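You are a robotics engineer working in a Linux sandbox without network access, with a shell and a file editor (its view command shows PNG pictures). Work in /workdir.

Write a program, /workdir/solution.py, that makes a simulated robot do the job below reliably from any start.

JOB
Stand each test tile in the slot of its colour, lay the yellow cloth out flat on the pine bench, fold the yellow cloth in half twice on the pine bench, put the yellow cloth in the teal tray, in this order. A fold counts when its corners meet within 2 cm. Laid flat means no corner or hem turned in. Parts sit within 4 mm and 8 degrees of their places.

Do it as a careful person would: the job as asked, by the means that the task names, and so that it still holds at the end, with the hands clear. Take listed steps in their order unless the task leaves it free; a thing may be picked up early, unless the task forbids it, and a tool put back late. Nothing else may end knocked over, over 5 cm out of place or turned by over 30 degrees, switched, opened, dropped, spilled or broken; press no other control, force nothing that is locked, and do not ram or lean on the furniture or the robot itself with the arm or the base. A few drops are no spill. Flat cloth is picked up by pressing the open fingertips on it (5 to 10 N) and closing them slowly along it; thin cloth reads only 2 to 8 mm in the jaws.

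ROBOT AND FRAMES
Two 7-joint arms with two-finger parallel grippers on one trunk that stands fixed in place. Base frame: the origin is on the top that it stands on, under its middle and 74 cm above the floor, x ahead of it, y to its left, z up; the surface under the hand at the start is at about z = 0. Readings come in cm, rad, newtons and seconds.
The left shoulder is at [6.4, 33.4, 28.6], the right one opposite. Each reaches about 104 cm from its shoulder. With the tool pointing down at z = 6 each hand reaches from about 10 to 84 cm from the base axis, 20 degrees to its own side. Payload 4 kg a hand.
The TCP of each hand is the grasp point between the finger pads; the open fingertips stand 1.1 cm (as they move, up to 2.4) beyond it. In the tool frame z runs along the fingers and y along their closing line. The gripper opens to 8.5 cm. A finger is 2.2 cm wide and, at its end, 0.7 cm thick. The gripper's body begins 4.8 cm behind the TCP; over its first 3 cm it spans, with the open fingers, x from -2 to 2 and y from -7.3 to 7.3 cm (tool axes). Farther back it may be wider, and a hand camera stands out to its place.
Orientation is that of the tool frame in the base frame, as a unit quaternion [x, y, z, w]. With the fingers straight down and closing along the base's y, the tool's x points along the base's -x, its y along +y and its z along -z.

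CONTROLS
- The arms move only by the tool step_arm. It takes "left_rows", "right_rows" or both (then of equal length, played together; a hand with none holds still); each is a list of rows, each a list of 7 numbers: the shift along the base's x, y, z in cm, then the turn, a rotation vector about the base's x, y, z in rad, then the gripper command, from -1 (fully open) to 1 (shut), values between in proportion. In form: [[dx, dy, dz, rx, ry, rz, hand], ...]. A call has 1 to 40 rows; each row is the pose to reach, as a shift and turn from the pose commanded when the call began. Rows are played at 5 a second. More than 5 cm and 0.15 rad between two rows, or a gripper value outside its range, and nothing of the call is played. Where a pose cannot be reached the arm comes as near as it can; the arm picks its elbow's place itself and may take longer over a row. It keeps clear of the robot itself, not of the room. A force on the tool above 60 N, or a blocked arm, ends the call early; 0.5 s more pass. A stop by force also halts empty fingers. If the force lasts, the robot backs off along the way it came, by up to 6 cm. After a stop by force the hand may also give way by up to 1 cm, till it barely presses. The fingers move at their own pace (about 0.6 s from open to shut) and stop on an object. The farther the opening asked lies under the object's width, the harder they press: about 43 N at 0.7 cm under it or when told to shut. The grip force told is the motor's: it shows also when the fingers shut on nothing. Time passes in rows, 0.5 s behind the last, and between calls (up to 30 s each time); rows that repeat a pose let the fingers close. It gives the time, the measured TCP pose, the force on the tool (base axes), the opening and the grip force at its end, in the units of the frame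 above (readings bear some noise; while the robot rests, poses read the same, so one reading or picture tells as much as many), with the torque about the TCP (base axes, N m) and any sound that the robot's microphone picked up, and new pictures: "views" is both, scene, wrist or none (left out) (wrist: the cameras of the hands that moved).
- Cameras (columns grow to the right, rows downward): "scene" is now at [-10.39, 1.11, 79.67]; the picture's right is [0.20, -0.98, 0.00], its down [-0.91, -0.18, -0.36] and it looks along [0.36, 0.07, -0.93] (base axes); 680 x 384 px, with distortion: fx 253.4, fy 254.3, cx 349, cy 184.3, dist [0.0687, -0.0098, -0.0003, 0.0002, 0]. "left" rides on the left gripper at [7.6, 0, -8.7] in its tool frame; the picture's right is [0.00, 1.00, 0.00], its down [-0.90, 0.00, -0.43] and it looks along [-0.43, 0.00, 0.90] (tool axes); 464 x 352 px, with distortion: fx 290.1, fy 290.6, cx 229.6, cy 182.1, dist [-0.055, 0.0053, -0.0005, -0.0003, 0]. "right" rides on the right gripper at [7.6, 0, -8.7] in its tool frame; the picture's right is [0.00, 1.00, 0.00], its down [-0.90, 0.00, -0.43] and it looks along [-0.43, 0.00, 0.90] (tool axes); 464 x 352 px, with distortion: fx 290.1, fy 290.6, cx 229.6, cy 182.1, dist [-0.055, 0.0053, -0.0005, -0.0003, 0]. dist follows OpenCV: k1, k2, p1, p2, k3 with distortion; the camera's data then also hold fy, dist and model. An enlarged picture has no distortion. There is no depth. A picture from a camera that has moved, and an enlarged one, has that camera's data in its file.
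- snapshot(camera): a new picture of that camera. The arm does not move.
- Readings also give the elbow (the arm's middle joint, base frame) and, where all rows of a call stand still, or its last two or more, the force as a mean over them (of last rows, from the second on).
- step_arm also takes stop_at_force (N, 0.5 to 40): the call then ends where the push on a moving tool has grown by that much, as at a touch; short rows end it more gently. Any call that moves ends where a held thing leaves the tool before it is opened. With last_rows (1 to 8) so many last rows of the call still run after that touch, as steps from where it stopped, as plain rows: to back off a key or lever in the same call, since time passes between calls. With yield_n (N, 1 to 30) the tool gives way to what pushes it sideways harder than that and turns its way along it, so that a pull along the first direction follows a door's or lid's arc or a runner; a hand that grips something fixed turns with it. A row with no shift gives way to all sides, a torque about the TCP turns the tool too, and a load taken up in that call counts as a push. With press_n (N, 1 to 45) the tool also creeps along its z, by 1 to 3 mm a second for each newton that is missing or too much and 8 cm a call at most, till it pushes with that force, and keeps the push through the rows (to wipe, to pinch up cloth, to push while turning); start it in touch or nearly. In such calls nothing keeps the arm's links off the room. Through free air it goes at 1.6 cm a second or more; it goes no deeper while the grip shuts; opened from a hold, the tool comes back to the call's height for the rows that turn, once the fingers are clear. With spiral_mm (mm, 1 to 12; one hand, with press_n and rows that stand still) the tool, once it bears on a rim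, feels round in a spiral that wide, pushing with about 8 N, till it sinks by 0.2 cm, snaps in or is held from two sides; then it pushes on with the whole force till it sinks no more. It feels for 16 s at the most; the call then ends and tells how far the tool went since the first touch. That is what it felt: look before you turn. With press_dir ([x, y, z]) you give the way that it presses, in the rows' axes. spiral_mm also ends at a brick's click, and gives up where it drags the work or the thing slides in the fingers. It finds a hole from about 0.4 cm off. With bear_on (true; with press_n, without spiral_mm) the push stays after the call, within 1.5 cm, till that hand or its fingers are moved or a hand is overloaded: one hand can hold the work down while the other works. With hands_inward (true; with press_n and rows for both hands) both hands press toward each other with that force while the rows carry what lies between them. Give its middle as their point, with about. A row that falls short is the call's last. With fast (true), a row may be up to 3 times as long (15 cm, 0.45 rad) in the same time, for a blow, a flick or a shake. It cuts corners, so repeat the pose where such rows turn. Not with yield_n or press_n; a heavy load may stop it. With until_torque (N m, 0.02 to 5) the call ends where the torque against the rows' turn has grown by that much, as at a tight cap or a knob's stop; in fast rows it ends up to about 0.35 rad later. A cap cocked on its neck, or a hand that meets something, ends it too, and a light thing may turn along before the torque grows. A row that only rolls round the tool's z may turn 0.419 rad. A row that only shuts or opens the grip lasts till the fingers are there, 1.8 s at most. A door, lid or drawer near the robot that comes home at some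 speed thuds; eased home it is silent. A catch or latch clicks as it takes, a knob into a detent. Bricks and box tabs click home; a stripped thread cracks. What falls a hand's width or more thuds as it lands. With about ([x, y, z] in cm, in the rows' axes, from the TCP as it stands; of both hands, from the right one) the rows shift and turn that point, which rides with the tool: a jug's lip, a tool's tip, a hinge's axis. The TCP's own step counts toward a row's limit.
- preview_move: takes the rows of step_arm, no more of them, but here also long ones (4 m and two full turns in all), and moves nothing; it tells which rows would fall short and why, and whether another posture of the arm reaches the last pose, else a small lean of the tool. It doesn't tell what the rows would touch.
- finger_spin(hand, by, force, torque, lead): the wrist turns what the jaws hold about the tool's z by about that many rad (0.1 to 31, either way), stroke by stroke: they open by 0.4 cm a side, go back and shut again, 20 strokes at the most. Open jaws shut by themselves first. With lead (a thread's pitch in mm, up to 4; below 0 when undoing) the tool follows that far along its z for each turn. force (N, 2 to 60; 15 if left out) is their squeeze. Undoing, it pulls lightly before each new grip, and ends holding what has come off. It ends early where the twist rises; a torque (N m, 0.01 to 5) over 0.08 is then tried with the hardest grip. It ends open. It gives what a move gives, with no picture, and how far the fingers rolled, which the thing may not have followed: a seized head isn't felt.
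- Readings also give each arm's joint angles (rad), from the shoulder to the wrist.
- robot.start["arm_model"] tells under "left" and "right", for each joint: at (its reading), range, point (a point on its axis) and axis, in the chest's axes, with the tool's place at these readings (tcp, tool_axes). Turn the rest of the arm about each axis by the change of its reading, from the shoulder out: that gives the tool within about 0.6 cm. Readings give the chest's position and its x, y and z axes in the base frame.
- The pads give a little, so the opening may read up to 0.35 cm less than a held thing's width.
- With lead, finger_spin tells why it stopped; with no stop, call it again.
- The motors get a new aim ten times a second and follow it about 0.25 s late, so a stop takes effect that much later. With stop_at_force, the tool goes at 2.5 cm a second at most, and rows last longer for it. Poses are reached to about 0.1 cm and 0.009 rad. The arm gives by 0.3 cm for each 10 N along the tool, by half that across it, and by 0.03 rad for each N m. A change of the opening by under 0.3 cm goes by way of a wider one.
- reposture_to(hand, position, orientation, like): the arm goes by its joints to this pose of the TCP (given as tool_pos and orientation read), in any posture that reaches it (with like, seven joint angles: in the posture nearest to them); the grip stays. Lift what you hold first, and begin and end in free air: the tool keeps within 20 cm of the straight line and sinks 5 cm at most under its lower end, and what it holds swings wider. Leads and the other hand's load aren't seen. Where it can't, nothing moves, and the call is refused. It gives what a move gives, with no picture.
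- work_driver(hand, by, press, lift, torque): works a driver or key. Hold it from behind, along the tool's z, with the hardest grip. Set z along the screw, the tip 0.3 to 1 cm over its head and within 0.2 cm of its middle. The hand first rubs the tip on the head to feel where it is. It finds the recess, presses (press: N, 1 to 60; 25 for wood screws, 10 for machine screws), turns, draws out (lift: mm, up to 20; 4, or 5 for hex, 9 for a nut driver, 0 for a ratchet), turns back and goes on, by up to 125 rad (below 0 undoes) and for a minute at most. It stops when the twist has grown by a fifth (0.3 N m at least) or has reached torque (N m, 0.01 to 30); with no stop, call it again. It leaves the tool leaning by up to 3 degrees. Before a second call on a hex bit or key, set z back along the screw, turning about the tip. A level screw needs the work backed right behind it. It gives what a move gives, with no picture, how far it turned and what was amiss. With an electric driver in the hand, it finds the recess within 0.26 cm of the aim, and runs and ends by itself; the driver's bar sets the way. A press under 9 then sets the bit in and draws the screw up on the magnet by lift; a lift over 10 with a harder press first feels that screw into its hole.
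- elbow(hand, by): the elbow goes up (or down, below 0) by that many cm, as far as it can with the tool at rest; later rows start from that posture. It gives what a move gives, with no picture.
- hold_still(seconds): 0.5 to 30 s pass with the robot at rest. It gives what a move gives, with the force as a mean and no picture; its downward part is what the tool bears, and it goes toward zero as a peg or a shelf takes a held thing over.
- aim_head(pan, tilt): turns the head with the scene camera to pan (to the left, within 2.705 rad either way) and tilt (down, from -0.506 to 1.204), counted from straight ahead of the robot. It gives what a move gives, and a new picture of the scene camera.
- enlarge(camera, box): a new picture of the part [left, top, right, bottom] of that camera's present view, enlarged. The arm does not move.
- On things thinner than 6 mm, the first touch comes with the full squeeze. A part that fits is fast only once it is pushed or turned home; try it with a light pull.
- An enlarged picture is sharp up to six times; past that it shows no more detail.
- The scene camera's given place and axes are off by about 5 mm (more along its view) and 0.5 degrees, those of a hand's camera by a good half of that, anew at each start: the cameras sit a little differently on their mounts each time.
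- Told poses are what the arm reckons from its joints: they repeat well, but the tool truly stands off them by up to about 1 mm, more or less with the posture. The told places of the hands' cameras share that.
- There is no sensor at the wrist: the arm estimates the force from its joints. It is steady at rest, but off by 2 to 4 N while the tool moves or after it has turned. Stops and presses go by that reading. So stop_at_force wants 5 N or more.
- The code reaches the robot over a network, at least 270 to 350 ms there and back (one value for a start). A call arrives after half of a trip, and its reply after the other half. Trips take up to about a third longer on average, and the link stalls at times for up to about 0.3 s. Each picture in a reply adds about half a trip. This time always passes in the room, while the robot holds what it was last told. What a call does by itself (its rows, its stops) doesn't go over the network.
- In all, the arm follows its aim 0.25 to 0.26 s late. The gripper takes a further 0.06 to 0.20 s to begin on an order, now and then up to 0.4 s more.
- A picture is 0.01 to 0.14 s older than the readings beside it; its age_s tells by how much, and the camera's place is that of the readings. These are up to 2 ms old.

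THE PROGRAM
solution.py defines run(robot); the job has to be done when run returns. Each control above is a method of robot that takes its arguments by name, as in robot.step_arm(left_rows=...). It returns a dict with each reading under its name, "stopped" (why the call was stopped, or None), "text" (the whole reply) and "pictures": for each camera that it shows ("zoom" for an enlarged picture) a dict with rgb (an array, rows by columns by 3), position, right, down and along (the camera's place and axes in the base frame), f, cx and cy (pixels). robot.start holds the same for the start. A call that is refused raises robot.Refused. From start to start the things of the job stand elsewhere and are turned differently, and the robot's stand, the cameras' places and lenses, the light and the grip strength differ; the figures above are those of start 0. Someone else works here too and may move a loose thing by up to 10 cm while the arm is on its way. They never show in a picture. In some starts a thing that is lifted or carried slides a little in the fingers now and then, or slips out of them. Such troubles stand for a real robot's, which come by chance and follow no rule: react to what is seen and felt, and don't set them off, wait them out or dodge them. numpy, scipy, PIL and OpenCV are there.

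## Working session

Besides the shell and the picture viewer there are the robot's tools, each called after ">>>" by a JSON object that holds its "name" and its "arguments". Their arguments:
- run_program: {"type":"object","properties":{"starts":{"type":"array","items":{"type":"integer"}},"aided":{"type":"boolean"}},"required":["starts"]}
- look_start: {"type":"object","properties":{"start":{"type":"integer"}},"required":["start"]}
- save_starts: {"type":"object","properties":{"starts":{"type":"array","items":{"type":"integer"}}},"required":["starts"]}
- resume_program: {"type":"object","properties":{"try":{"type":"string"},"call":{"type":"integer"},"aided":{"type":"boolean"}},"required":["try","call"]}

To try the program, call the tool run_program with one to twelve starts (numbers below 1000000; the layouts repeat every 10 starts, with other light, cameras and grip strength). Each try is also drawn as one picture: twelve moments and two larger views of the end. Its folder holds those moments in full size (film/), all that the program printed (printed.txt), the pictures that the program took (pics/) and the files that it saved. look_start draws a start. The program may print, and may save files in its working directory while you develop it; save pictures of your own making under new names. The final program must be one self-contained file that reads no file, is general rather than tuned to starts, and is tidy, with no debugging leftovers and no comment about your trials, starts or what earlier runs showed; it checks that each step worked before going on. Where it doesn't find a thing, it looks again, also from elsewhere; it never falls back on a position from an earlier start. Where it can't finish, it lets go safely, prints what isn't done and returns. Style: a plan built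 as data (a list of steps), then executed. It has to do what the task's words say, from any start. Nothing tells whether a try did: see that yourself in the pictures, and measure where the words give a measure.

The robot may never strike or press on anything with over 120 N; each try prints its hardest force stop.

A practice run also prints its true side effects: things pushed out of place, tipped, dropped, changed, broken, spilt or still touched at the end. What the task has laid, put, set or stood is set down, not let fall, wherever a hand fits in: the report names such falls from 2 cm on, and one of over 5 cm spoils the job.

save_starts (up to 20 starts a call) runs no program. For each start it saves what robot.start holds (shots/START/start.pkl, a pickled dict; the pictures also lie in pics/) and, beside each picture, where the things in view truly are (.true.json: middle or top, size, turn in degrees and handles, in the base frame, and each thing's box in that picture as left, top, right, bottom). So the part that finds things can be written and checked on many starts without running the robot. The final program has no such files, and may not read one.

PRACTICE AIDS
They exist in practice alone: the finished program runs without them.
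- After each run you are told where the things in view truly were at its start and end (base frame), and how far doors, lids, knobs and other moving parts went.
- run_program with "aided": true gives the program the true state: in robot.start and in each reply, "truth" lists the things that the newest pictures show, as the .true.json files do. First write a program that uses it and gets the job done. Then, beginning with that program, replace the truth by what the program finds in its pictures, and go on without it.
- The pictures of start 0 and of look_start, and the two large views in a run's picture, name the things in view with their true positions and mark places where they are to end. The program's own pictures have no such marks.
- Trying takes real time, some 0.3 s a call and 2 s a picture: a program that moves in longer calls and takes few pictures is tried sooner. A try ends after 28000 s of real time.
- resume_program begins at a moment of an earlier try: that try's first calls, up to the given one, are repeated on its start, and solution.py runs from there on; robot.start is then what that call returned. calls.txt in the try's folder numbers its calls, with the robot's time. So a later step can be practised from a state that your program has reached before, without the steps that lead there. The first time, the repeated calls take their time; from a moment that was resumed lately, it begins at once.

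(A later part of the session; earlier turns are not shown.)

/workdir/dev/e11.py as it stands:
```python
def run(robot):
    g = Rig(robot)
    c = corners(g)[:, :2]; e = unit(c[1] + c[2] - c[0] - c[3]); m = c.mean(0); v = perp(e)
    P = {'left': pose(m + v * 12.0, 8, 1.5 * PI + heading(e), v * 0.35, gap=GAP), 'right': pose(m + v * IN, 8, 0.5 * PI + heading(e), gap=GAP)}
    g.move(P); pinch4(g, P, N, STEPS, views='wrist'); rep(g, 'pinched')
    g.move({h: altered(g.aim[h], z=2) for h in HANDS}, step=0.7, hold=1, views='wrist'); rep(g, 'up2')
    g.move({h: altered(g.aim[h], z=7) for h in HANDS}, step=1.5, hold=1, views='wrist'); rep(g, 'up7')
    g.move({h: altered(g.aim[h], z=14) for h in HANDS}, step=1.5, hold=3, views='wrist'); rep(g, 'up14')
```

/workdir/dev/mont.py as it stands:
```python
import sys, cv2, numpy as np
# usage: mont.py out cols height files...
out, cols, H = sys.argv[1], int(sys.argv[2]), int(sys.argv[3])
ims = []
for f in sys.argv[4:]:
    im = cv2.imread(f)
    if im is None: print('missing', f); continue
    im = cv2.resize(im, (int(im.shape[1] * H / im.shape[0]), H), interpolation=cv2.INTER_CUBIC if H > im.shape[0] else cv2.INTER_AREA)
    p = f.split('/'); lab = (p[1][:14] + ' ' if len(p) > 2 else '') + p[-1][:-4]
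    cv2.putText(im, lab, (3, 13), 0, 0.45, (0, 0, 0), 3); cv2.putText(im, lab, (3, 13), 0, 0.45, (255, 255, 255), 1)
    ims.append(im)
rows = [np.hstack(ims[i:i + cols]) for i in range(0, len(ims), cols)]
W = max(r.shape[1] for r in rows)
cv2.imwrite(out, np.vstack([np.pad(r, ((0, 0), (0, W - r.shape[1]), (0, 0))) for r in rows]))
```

>>> {"name": "resume_program", "arguments": {"try": "012_start7", "call": 30, "aided": true}}

```text
start 7: the program ran to its end; ended at 129 s after 6 calls; force stops 0; side effects: polish cloth is still touched; picture: runs/014_start7/film.png
truly, at the start (base frame, cm): curing rest middle [39.8, -63.8, 2.3], turned 96.0 degrees; green test tile middle [38.4, -77.0, 3.9], turned 96.0 degrees; red test tile middle [49.5, -75.8, 3.9], turned 96.0 degrees; cream test tile middle [32.8, -77.6, 3.9], turned 96.0 degrees; blue test tile middle [43.9, -76.4, 3.9], turned 96.0 degrees; yellow cloth middle [23.9, -14.1, 1.7], its own corners [[25.1, -12.3, 1.4], [36.3, -14.5, 0.9], [19.9, -20.1, 0.1], [12.4, -9.5, 0.1]], 28% lying open; pine bench top [17.0, -24.2, 0.0], turned -90.0 degrees; linen tray top [46.8, -17.4, 0.4], turned 92.0 degrees; curing leaflet middle [7.5, -63.2, 13.3], turned 80.0 degrees; teal tray middle [46.8, -17.4, 1.3], turned 92.0 degrees; blue work shorts middle [40.1, 16.9, 3.4], its own corners (two of the hem, then the upper outer ends) [[44.7, 15.9, 0.1], [43.8, 28.8, 0.1], [33.4, 28.7, 0.6], [30.8, 13.9, 0.2]], the middle of its top edge [38.1, 24.5, 0.1], 18% lying open; curing board middle [40.4, -69.7, 0.5], turned 96.0 degrees
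truly, at the end (base frame, cm): curing rest middle [39.8, -63.8, 2.3], turned 96.0 degrees; yellow cloth middle [36.4, -13.9, 8.4], its own corners [[35.4, -21.2, 4.2], [38.7, -19.6, 2.6], [38.4, -19.4, 0.1], [35.3, -19.9, 2.9]], 9% lying open; pine bench top [17.0, -24.2, 0.0], turned -90.0 degrees; linen tray top [47.2, -40.6, 0.4], turned 90.0 degrees; blue work shorts middle [40.1, 16.9, 3.4], its own corners (two of the hem, then the upper outer ends) [[44.7, 15.9, 0.1], [43.8, 28.8, 0.1], [33.4, 28.7, 0.6], [30.8, 13.9, 0.2]], the middle of its top edge [38.1, 24.5, 0.1], 18% lying open; teal tray middle [47.2, -40.6, 1.3], turned 90.0 degrees
 closed 0.92 gf 24.3 z 0.52 F 12.9 | 1.24 gf 24.2 z 0.18 F 9.0 | dt 5.5
pinched t 121.3 l [36.6 -8.2  0.5] gap 0.92 gf 24.3 r [ 36.4 -17.2   0.2] gap 1.24 gf 24.2 ([[25.5, -20.1, 0.2], [46.5, -19.6, 1.0], [48.5, -19.8, 0.4], [25.7, -19.8, 0.1]], 0.42)
up2 t 123.7 l [36.4 -8.1  1.6] gap 0.28 gf 8.7 r [ 36.4 -17.3   1.6] gap 0.28 gf 24.6 ([[26.2, -20.2, 0.1], [47.2, -19.1, 1.0], [49.3, -19.2, 0.3], [26.2, -19.9, 0.1]], 0.42)
up7 t 125.8 l [36.4 -8.1  6.5] gap 0.28 gf 9.1 r [ 36.4 -17.2   6.6] gap 0.28 gf 25.1 ([[29.7, -21.0, 0.1], [44.5, -19.2, 1.1], [46.6, -19.5, 0.2], [29.9, -20.5, 0.1]], 0.31)
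up14 t 128.5 l [36.4 -8.1 13.6] gap 0.28 gf 8.2 r [ 36.4 -17.3  13.6] gap 0.28 gf 24.9 ([[35.6, -21.3, 4.2], [38.9, -19.6, 2.6], [38.4, -19.4, 0.1], [35.8, -20.0, 2.9]], 0.09)
```

```bash
cd /workdir && (cat dev/lib.py; echo "GAP, IN, N, STEPS = 8.3, 2.6, 5, 12"; cat dev/e11.py) > solution.py
```

```text
(no output)
```

>>> {"name": "resume_program", "arguments": {"try": "012_start7", "call": 30, "aided": true}}

```text
start 7: the program ran to its end; ended at 135 s after 6 calls; force stops 0; side effects: polish cloth is still touched; picture: runs/015_start7/film.png
truly, at the start (base frame, cm): curing rest middle [39.8, -63.8, 2.3], turned 96.0 degrees; green test tile middle [38.4, -77.0, 3.9], turned 96.0 degrees; red test tile middle [49.5, -75.8, 3.9], turned 96.0 degrees; cream test tile middle [32.8, -77.6, 3.9], turned 96.0 degrees; blue test tile middle [43.9, -76.4, 3.9], turned 96.0 degrees; yellow cloth middle [23.9, -14.1, 1.7], its own corners [[25.1, -12.3, 1.4], [36.3, -14.5, 0.9], [19.9, -20.1, 0.1], [12.4, -9.5, 0.1]], 28% lying open; pine bench top [17.0, -24.2, 0.0], turned -90.0 degrees; linen tray top [46.8, -17.4, 0.4], turned 92.0 degrees; curing leaflet middle [7.5, -63.2, 13.3], turned 80.0 degrees; teal tray middle [46.8, -17.4, 1.3], turned 92.0 degrees; blue work shorts middle [40.1, 16.9, 3.4], its own corners (two of the hem, then the upper outer ends) [[44.7, 15.9, 0.1], [43.8, 28.8, 0.1], [33.4, 28.7, 0.6], [30.8, 13.9, 0.2]], the middle of its top edge [38.1, 24.5, 0.1], 18% lying open; curing board middle [40.4, -69.7, 0.5], turned 96.0 degrees
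truly, at the end (base frame, cm): curing rest middle [39.8, -63.8, 2.3], turned 96.0 degrees; yellow cloth middle [36.6, -13.8, 9.6], its own corners [[35.1, -20.6, 3.8], [38.0, -19.3, 5.0], [37.2, -20.2, 2.9], [35.7, -18.7, 1.9]], 10% lying open; pine bench top [17.0, -24.2, 0.0], turned -90.0 degrees; linen tray top [47.2, -40.6, 0.4], turned 90.0 degrees; blue work shorts middle [40.1, 16.9, 3.4], its own corners (two of the hem, then the upper outer ends) [[44.7, 15.9, 0.1], [43.8, 28.8, 0.1], [33.4, 28.7, 0.6], [30.8, 13.9, 0.2]], the middle of its top edge [38.1, 24.5, 0.1], 18% lying open; teal tray middle [47.2, -40.6, 1.3], turned 90.0 degrees
 closed 0.24 gf 25.0 z 0.44 F 6.4 | 0.44 gf 3.4 z 0.21 F 6.1 | dt 12.2
pinched t 128.1 l [36.4 -7.8  0.4] gap 0.24 gf 25.0 r [ 36.6 -17.2   0.2] gap 0.44 gf 3.4 ([[26.2, -19.6, 0.1], [45.6, -19.6, 0.8], [47.7, -19.8, 0.2], [25.0, -18.3, 0.3]], 0.4)
up2 t 130.0 l [36.4 -7.8  1.9] gap 0.24 gf 24.8 r [ 36.4 -17.3   1.7] gap 0.28 gf 24.6 ([[26.3, -19.4, 0.1], [44.6, -19.9, 0.9], [46.6, -20.4, 0.2], [25.1, -18.3, 0.2]], 0.38)
up7 t 132.1 l [36.4 -7.8  6.8] gap 0.24 gf 25.3 r [ 36.4 -17.3   6.8] gap 0.28 gf 25.1 ([[30.0, -20.1, 0.1], [42.5, -19.4, 1.3], [44.3, -20.0, 0.1], [28.7, -18.7, 0.2]], 0.28)
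up14 t 134.8 l [36.4 -7.8 13.8] gap 0.24 gf 24.4 r [ 36.4 -17.3  13.8] gap 0.28 gf 24.9 ([[35.1, -20.6, 3.8], [38.0, -19.3, 5.0], [37.2, -20.2, 2.9], [35.7, -18.7, 1.9]], 0.1)
```

```bash
cd /workdir && python3 dev/mont.py tmp/m.png 4 264 $(ls runs/014_start7/pics/*right.png runs/015_start7/pics/*right.png) $(ls runs/014_start7/pics/*left.png | tail -4)
```

```text
(no output)
```

View /workdir/tmp/m.png

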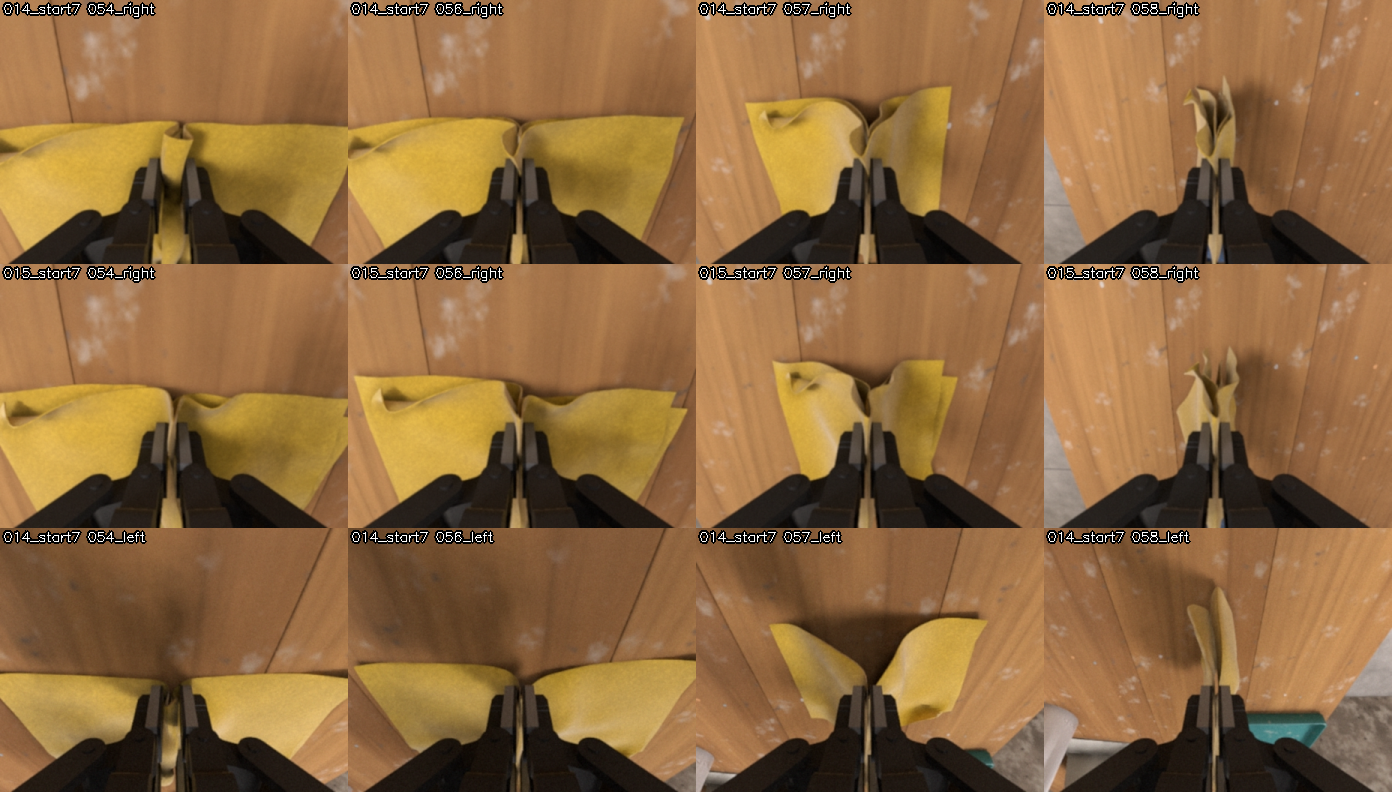

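```bash
cd /workdir
cat dev/vis.py dev/ids.py; cat dev/e5.py; python3 -c "
import json;d=json.load(open('shots/7/pics/000_scene.true.json'));print(json.dumps(d)[:3500])"
```

```text
import numpy as np, cv2, pickle, json
def loadpic(path):
    p = json.load(open(path[:-4] + '.json')); p['rgb'] = cv2.imread(path)[..., ::-1].copy(); return p
def project(p, X):
    d = np.asarray(X, float) - p['position']
    z = d @ np.array(p['along']); x = d @ np.array(p['right']) / z; y = d @ np.array(p['down']) / z
    k1, k2, p1, p2, k3 = p.get('dist', [0] * 5); r2 = x * x + y * y; k = 1 + r2 * (k1 + r2 * (k2 + r2 * k3))
    x, y = x * k + 2 * p1 * x * y + p2 * (r2 + 2 * x * x), y * k + p1 * (r2 + 2 * y * y) + 2 * p2 * x * y
    return np.stack([p['cx'] + p['f'] * x, p['cy'] + p.get('fy', p['f']) * y], -1)
def top(p, x0, x1, y0, y1, res, z=0.0, grid=0):
    """picture: up = +x, left = +y"""
    X, Y = np.meshgrid(np.arange(x1, x0, -res), np.arange(y1, y0, -res), indexing='ij')
    uv = project(p, np.dstack([X, Y, np.full_like(X, z)])).astype(np.float32)
    im = np.ascontiguousarray(cv2.remap(p['rgb'], uv[..., 0], uv[..., 1], cv2.INTER_CUBIC)[..., ::-1])
    if grid:
        for x in np.arange(np.ceil(x0 / grid) * grid, x1, grid):
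            r = int((x1 - x) / res); cv2.putText(im, '%g' % x, (0, r + 4), 0, 0.4, (255, 255, 255), 1)
            for y in np.arange(np.ceil(y0 / grid) * grid, y1, grid):
                c = int((y1 - y) / res); cv2.circle(im, (c, r), 1, (255, 255, 255), -1); cv2.putText(im, '%g' % y, (c - 8, im.shape[0] - 3), 0, 0.4, (255, 255, 255), 1)
    return im
import pickle, glob
d = {}
for f in glob.glob('/workdir/shots/*/start.pkl'):
    s = pickle.load(open(f, 'rb')); d[(round(s['pictures']['scene']['f'], 1), round(s['pictures']['scene']['cx'], 1))] = int(f.split('/')[-2])
print('START_IDS =', d)
print("def start_id(robot):\n    p = robot.start['pictures'].get('scene')\n    return START_IDS.get((round(p['f'], 1), round(p['cx'], 1)), -1) if p else -1")
def run(robot):
    g = Rig(robot)
    L = g.aim['left']
    g.move({'left': [altered(L, z=1.0), altered(L, z=1.0, gap=3), altered(L, z=15, gap=3)], 'right': [pose((46.8, -27), 8, PI, gap=4)]})
    g.move({'right': [pose((47, -26.6), 0.9, PI, gap=4), pose((47, -26.6), 0.9, PI, gap=0)]}, hold=3); rep(g, 'rim')
    g.move({'right': pose((47, -50), 0.9)}, step=2); print(g.force('right'))
    g.move({'right': [pose((47, -50), 0.9, gap=3), pose((47, -50), 0.9, gap=3), pose((47, -50), 10, gap=3)]}, views='scene'); print(truth(g.state, 'teal tray'))
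    c = np.array(truth(g.state)['own_corners'])[:, :2]
    e = unit(c[2] - c[1]); n = -perp(e)
    a = edge_pinch(c[2], -e, n, PI * 0.8); b = edge_pinch(c[1], e, n, PI * 0.8, side=2.2)
    print(a.round(2), b.round(2))
    g.move({'left': [altered(a, z=15), a], 'right': [altered(b, z=15), b]})
    pinch2(g, {'left': a, 'right': b}, views='wrist')
    w = dist(a[:2], b[:2])
    def both(x, z, lean=0): return {'left': pose((x, -11 + w / 2), z, PI / 2, (lean, 0)), 'right': pose((x, -11 - w / 2), z, PI / 2, (lean, 0))}
    g.move({h: altered(g.aim[h], z=12) for h in HANDS}); rep(g, 'lift')
    g.move(both(30, 30, 0.3), views='scene', hold=3); rep(g, 'hang'); print(g.state['left_elbow'], g.state['right_elbow'], g.state['left_joint angles'], g.state['right_joint angles'])
    way = [both(22, 27, 0.5), both(24, 22, 0.5), both(32, 14, 0.4), both(42, 6, 0.2), both(48, 1.0, 0)]
    g.move({h: [p[h] for p in way] for h in HANDS}, step=2, views='both'); rep(g, 'laid')
    g.move({h: [altered(g.aim[h], gap=2.5)] * 3 + [altered(g.aim[h], gap=2.5, z=10)] for h in HANDS})
    g.move({'left': look_pose((35, -11), 42), 'right': pose((40, -45), 20, PI, gap=3)}, views='both'); rep(g, 'free')
    topview(g.state['pictures']['left'], 'top1', 10, 60)
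{"time_s": 0.0, "things": [{"name": "curing rest", "centre": [39.8, -63.8, 2.3], "size": [9.6, 19.6, 2.8], "yaw": 96.0, "tilt": 0, "foot_top_z": [0.9, 3.7], "box": [542, 164, 597, 224]}, {"name": "green test tile", "centre": [38.4, -77.0, 3.9], "size": [6.0, 1.6, 6.0], "yaw": 96.0, "tilt": 0, "foot_top_z": [0.9, 6.9], "box": [600, 196, 640, 210]}, {"name": "red test tile", "centre": [49.5, -75.8, 3.9], "size": [6.0, 1.6, 6.0], "yaw": 96.0, "tilt": 0, "foot_top_z": [0.9, 6.9], "box": [589, 164, 627, 179]}, {"name": "cream test tile", "centre": [32.8, -77.6, 3.9], "size": [6.0, 1.6, 6.0], "yaw": 96.0, "tilt": 0, "foot_top_z": [0.9, 6.9]}, {"name": "blue test tile", "centre": [43.9, -76.4, 3.9], "size": [6.0, 1.6, 6.0], "yaw": 96.0, "tilt": 0, "foot_top_z": [0.9, 6.9], "box": [594, 180, 634, 195]}, {"name": "yellow cloth", "centre": [23.9, -14.1, 1.7], "corners": [[36.3, -14.5, 0.9], [16.8, -6.1, 1.2], [14.9, -17.3, 2.6], [31.6, -19.0, 0.3]], "top_z": 5.1, "own_corners": [[25.1, -12.3, 1.4], [36.3, -14.5, 0.9], [19.9, -20.1, 0.1], [12.4, -9.5, 0.1]], "lies_open": 0.28, "box": [384, 176, 427, 240]}, {"name": "pine bench", "top": [17.0, -24.2, 0.0], "size": [206.4, 81.0], "yaw": -90.0}, {"name": "linen tray", "top": [46.8, -17.4, 0.4], "size": [18.4, 18.4], "yaw": 92.0}, {"name": "curing leaflet", "centre": [7.5, -63.2, 13.3], "size": [42.0, 19.3, 26.5], "yaw": 80.0, "tilt": 0, "foot_top_z": [0.0, 26.5], "box": [495, 238, 726, 378]}, {"name": "teal tray", "centre": [46.8, -17.4, 1.3], "size": [19.0, 19.0, 2.5], "yaw": 92.0, "tilt": 0, "foot_top_z": [0.0, 2.5], "box": [397, 128, 453, 180]}, {"name": "blue work shorts", "centre": [40.1, 16.9, 3.4], "corners": [[49.4, 9.5, 3.4], [43.9, 31.8, 0.2], [32.0, 29.3, 0.3], [34.6, 6.4, 0.1]], "top_z": 11.5, "own_corners": [[44.7, 15.9,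 0.1], [43.8, 28.8, 0.1], [33.4, 28.7, 0.6], [30.8, 13.9, 0.2]], "lies_open": 0.18, "neck": [38.1, 24.5, 0.1], "box": [293, 125, 362, 179]}, {"name": "curing board", "centre": [40.4, -69.7, 0.5], "size": [24.0, 24.0, 0.9], "yaw": 96.0, "tilt": 0, "foot_top_z": [0.0, 0.9], "box": [536, 162, 622, 233]}]}
```

```bash
cd /workdir
ls runs; ls runs/00[1-5]*/pics | head -60; cat dev/col.py | head -30
```

```text
002_start1
003_start0
004_start0
005_start0
005_start2
005_start3
005_start5
006_start0
006_start10
006_start2
006_start3
006_start5
006_start6
006_start7
006_start9
007_start7
008_start7
009_start7
010_start7
011_start7
012_start7
013_start7
014_start7
015_start7
runs/002_start1/pics:
000_left.json
000_left.png
000_right.json
000_right.png
000_scene.json
000_scene.png

runs/003_start0/pics:
000_left.json
000_left.png
000_right.json
000_right.png
000_scene.json
000_scene.png
001_right.json
001_right.png
002_right.json
002_right.png
003_zoom.json
003_zoom.png
004_right.json
004_right.png
006_zoom.json
006_zoom.png
007_right.json
007_right.png
008_zoom.json
008_zoom.png
009_right.json
009_right.png
011_zoom.json
011_zoom.png
012_left.json
012_left.png
012_scene.json
012_scene.png
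013_zoom.json
013_zoom.png
014_zoom.json
014_zoom.png
015_scene.json
015_scene.png

runs/004_start0/pics:
000_left.json
000_left.png
000_right.json
000_right.png
000_scene.json
000_scene.png
005_left.json
005_left.png
007_left.json
007_left.png
009_left.json
009_left.png
009_scene.json
009_scene.png
010_left.json
import pickle, json, numpy as np, cv2
def chroma(rgb):
    f = cv2.GaussianBlur(rgb.astype(np.float32), (0,0), 0.8) + 4
    return np.dstack([np.log(f[...,0]/f[...,1]), np.log(f[...,1]/f[...,2]), np.log(f[...,1])])
for i in range(20):
    s = pickle.load(open(f'shots/{i}/start.pkl','rb'))
    for c in ['scene','left']:
        T = {t['name']:t for t in json.load(open(f'shots/{i}/pics/000_{c}.true.json'))['things']}
        if 'box' not in T.get('yellow cloth',{}): continue
        l,t,r,b = [max(0,v) for v in T['yellow cloth']['box']]
        ch = chroma(s['pictures'][c]['rgb'])
        x = ch[t:b+3, max(0,l-15):r+15].reshape(-1,3)
        sc = x[:,1]-x[:,0]
        lo,hi = np.percentile(sc,[40,92]); m = sc>(lo+hi)/2
        w = np.median(x[~m],0)
        print(i,c,'wood',w.round(2),'sd',x[~m].std(0).round(2),'cloth-wood',(np.median(x[m],0)-w).round(2), 'p10/p90', (np.percentile(x[m][:,:2],[10,90],axis=0)-w[:2]).T.round(2).tolist())
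```

```bash
cd /workdir && python3 dev/mont.py tmp/m.png 3 352 runs/003_start0/pics/000_scene.png runs/003_start0/pics/00[1-9]_right.png runs/003_start0/pics/00[368]_zoom.png; tail -25 runs/003_start0/solution.py; grep -o "curing rest.*" runs/003_start0/printed.txt | head -2
```

```text
    def go(s, h, p=None, R=None, g=None, **k): return s.move({h: (p, R, g)}, **k)

def save(name, r):
    pickle.dump({k: v for k, v in r.items()}, open(name + '.pkl', 'wb'))
def truth(r, name):
    t = r.get('truth')
    t = t['things'] if isinstance(t, dict) else t
    for x in t or []:
        if x['name'] == name: return x
def run(robot):
    b = Bot(robot)
    print(robot.start['truth'])
    r = b.go('right', [30, -66, 34], down(), views='wrist'); print(r['text']); print(r.keys())
    r = b.go('right', [30, -66, 34], down(0, -0.7), views='wrist'); print(r['text'])
    r = b.call('enlarge', camera='right', box=[0, 0, 464, 352]); print(r['text']); print({k: (v if k != 'rgb' else v.shape) for k, v in r['pictures']['zoom'].items()})
    r = b.go('right', [38, -66, 20], down(), views='wrist'); print(r['text']); save('v1', r)
    r = b.call('enlarge', camera='right', box=[132, 60, 400, 260]); save('v2', r); print({k: (v if k != 'rgb' else v.shape) for k, v in r['pictures']['zoom'].items()})
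    r = b.go('right', [42, -63, 14], down(0, -0.44), views='wrist'); print(r['text']); save('v3', r)
    r = b.call('enlarge', camera='right', box=[100, 40, 364, 300]); save('v4', r)
    r = b.go('right', [39, -55, 16], down(-1.57, 0), views='wrist'); print(r['text']); save('v5', r)
    r = b.call('enlarge', camera='right', box=[60, 0, 404, 260]); save('v6', r)
    r = b.go('left', [26, -14, 22], down(0, -0.2), views='both'); print(r['text']); save('v7', r)
    r = b.call('enlarge', camera='scene', box=[340, 90, 500, 240]); save('v8', r); print({k: (v if k != 'rgb' else v.shape) for k, v in r['pictures']['zoom'].items()})
    r = b.call('enlarge', camera='left', box=[0, 0, 464, 352]); save('v9', r)
    r = b.call('aim_head', pan=-1.0, tilt=0.9); print(r['text'])
curing rest', 'centre': [38.8, -63.7, 2.3], 'size': [9.6, 19.6, 2.8], 'yaw': 99.0, 'tilt': 0, 'foot_top_z': [0.9, 3.7]}, {'name': 'green test tile', 'centre': [38.0, -77.0, 3.9], 'size': [6.0, 1.6, 6.0], 'yaw': 99.0, 'tilt': 0, 'foot_top_z': [0.9, 6.9]}, {'name': 'red test tile', 'centre': [49.1, -75.3, 3.9], 'size': [6.0, 1.6, 6.0], 'yaw': 99.0, 'tilt': 0, 'foot_top_z': [0.9, 6.9]}, {'name': 'cream test tile', 'centre': [32.5, -77.9, 3.9], 'size': [6.0, 1.6, 6.0], 'yaw': 99.0, 'tilt': 0, 'foot_top_z': [0.9, 6.9]}, {'name': 'blue test tile', 'centre': [43.6, -76.2, 3.9], 'size': [6.0, 1.6, 6.0], 'yaw': 99.0, 'tilt': 0, 'foot_top_z': [0.9, 6.9]}, {'name': 'yellow cloth', 'centre': [23.9, -14.1, 1.7], 'corners': [[36.3, -14.5, 0.9], [16.8, -6.1, 1.2], [14.9, -17.3, 2.6], [31.6, -19.0, 0.3]], 'top_z': 5.1, 'own_corners': [[25.1, -12.3, 1.4], [36.3, -14.5, 0.9], [19.9, -20.1, 0.1], [12.4, -9.5, 0.1]], 'lies_open': 0.28}, {'name': 'pine bench', 'top': [17.0, -24.2, 0.0], 'size': [206.4, 81.0], 'yaw': -90.0}, {'name':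 'linen tray', 'top': [46.9, -17.4, 0.4], 'size': [18.4, 18.4], 'yaw': 89.0}, {'name': 'curing leaflet', 'centre': [3.8, -61.2, 13.3], 'size': [42.0, 19.3, 26.5], 'yaw': 95.0, 'tilt': 0, 'foot_top_z': [0.0, 26.5]}, {'name': 'teal tray', 'centre': [46.9, -17.4, 1.3], 'size': [19.0, 19.0, 2.5], 'yaw': 89.0, 'tilt': 0, 'foot_top_z': [0.0, 2.5]}, {'name': 'curing board', 'centre': [39.7, -69.7, 0.5], 'size': [24.0, 24.0, 0.9], 'yaw': 99.0, 'tilt': 0, 'foot_top_z': [0.0, 0.9]}, {'name': 'blue work shorts', 'centre': [40.1, 16.9, 3.4], 'corners': [[49.4, 9.5, 3.4], [43.9, 31.8, 0.2], [32.0, 29.3, 0.3], [34.6, 6.4, 0.1]], 'top_z': 11.5, 'own_corners': [[44.7, 15.9, 0.1], [43.8, 28.8, 0.1], [33.4, 28.7, 0.6], [30.8, 13.9, 0.2]], 'lies_open': 0.18, 'neck': [38.1, 24.5, 0.1]}]
```

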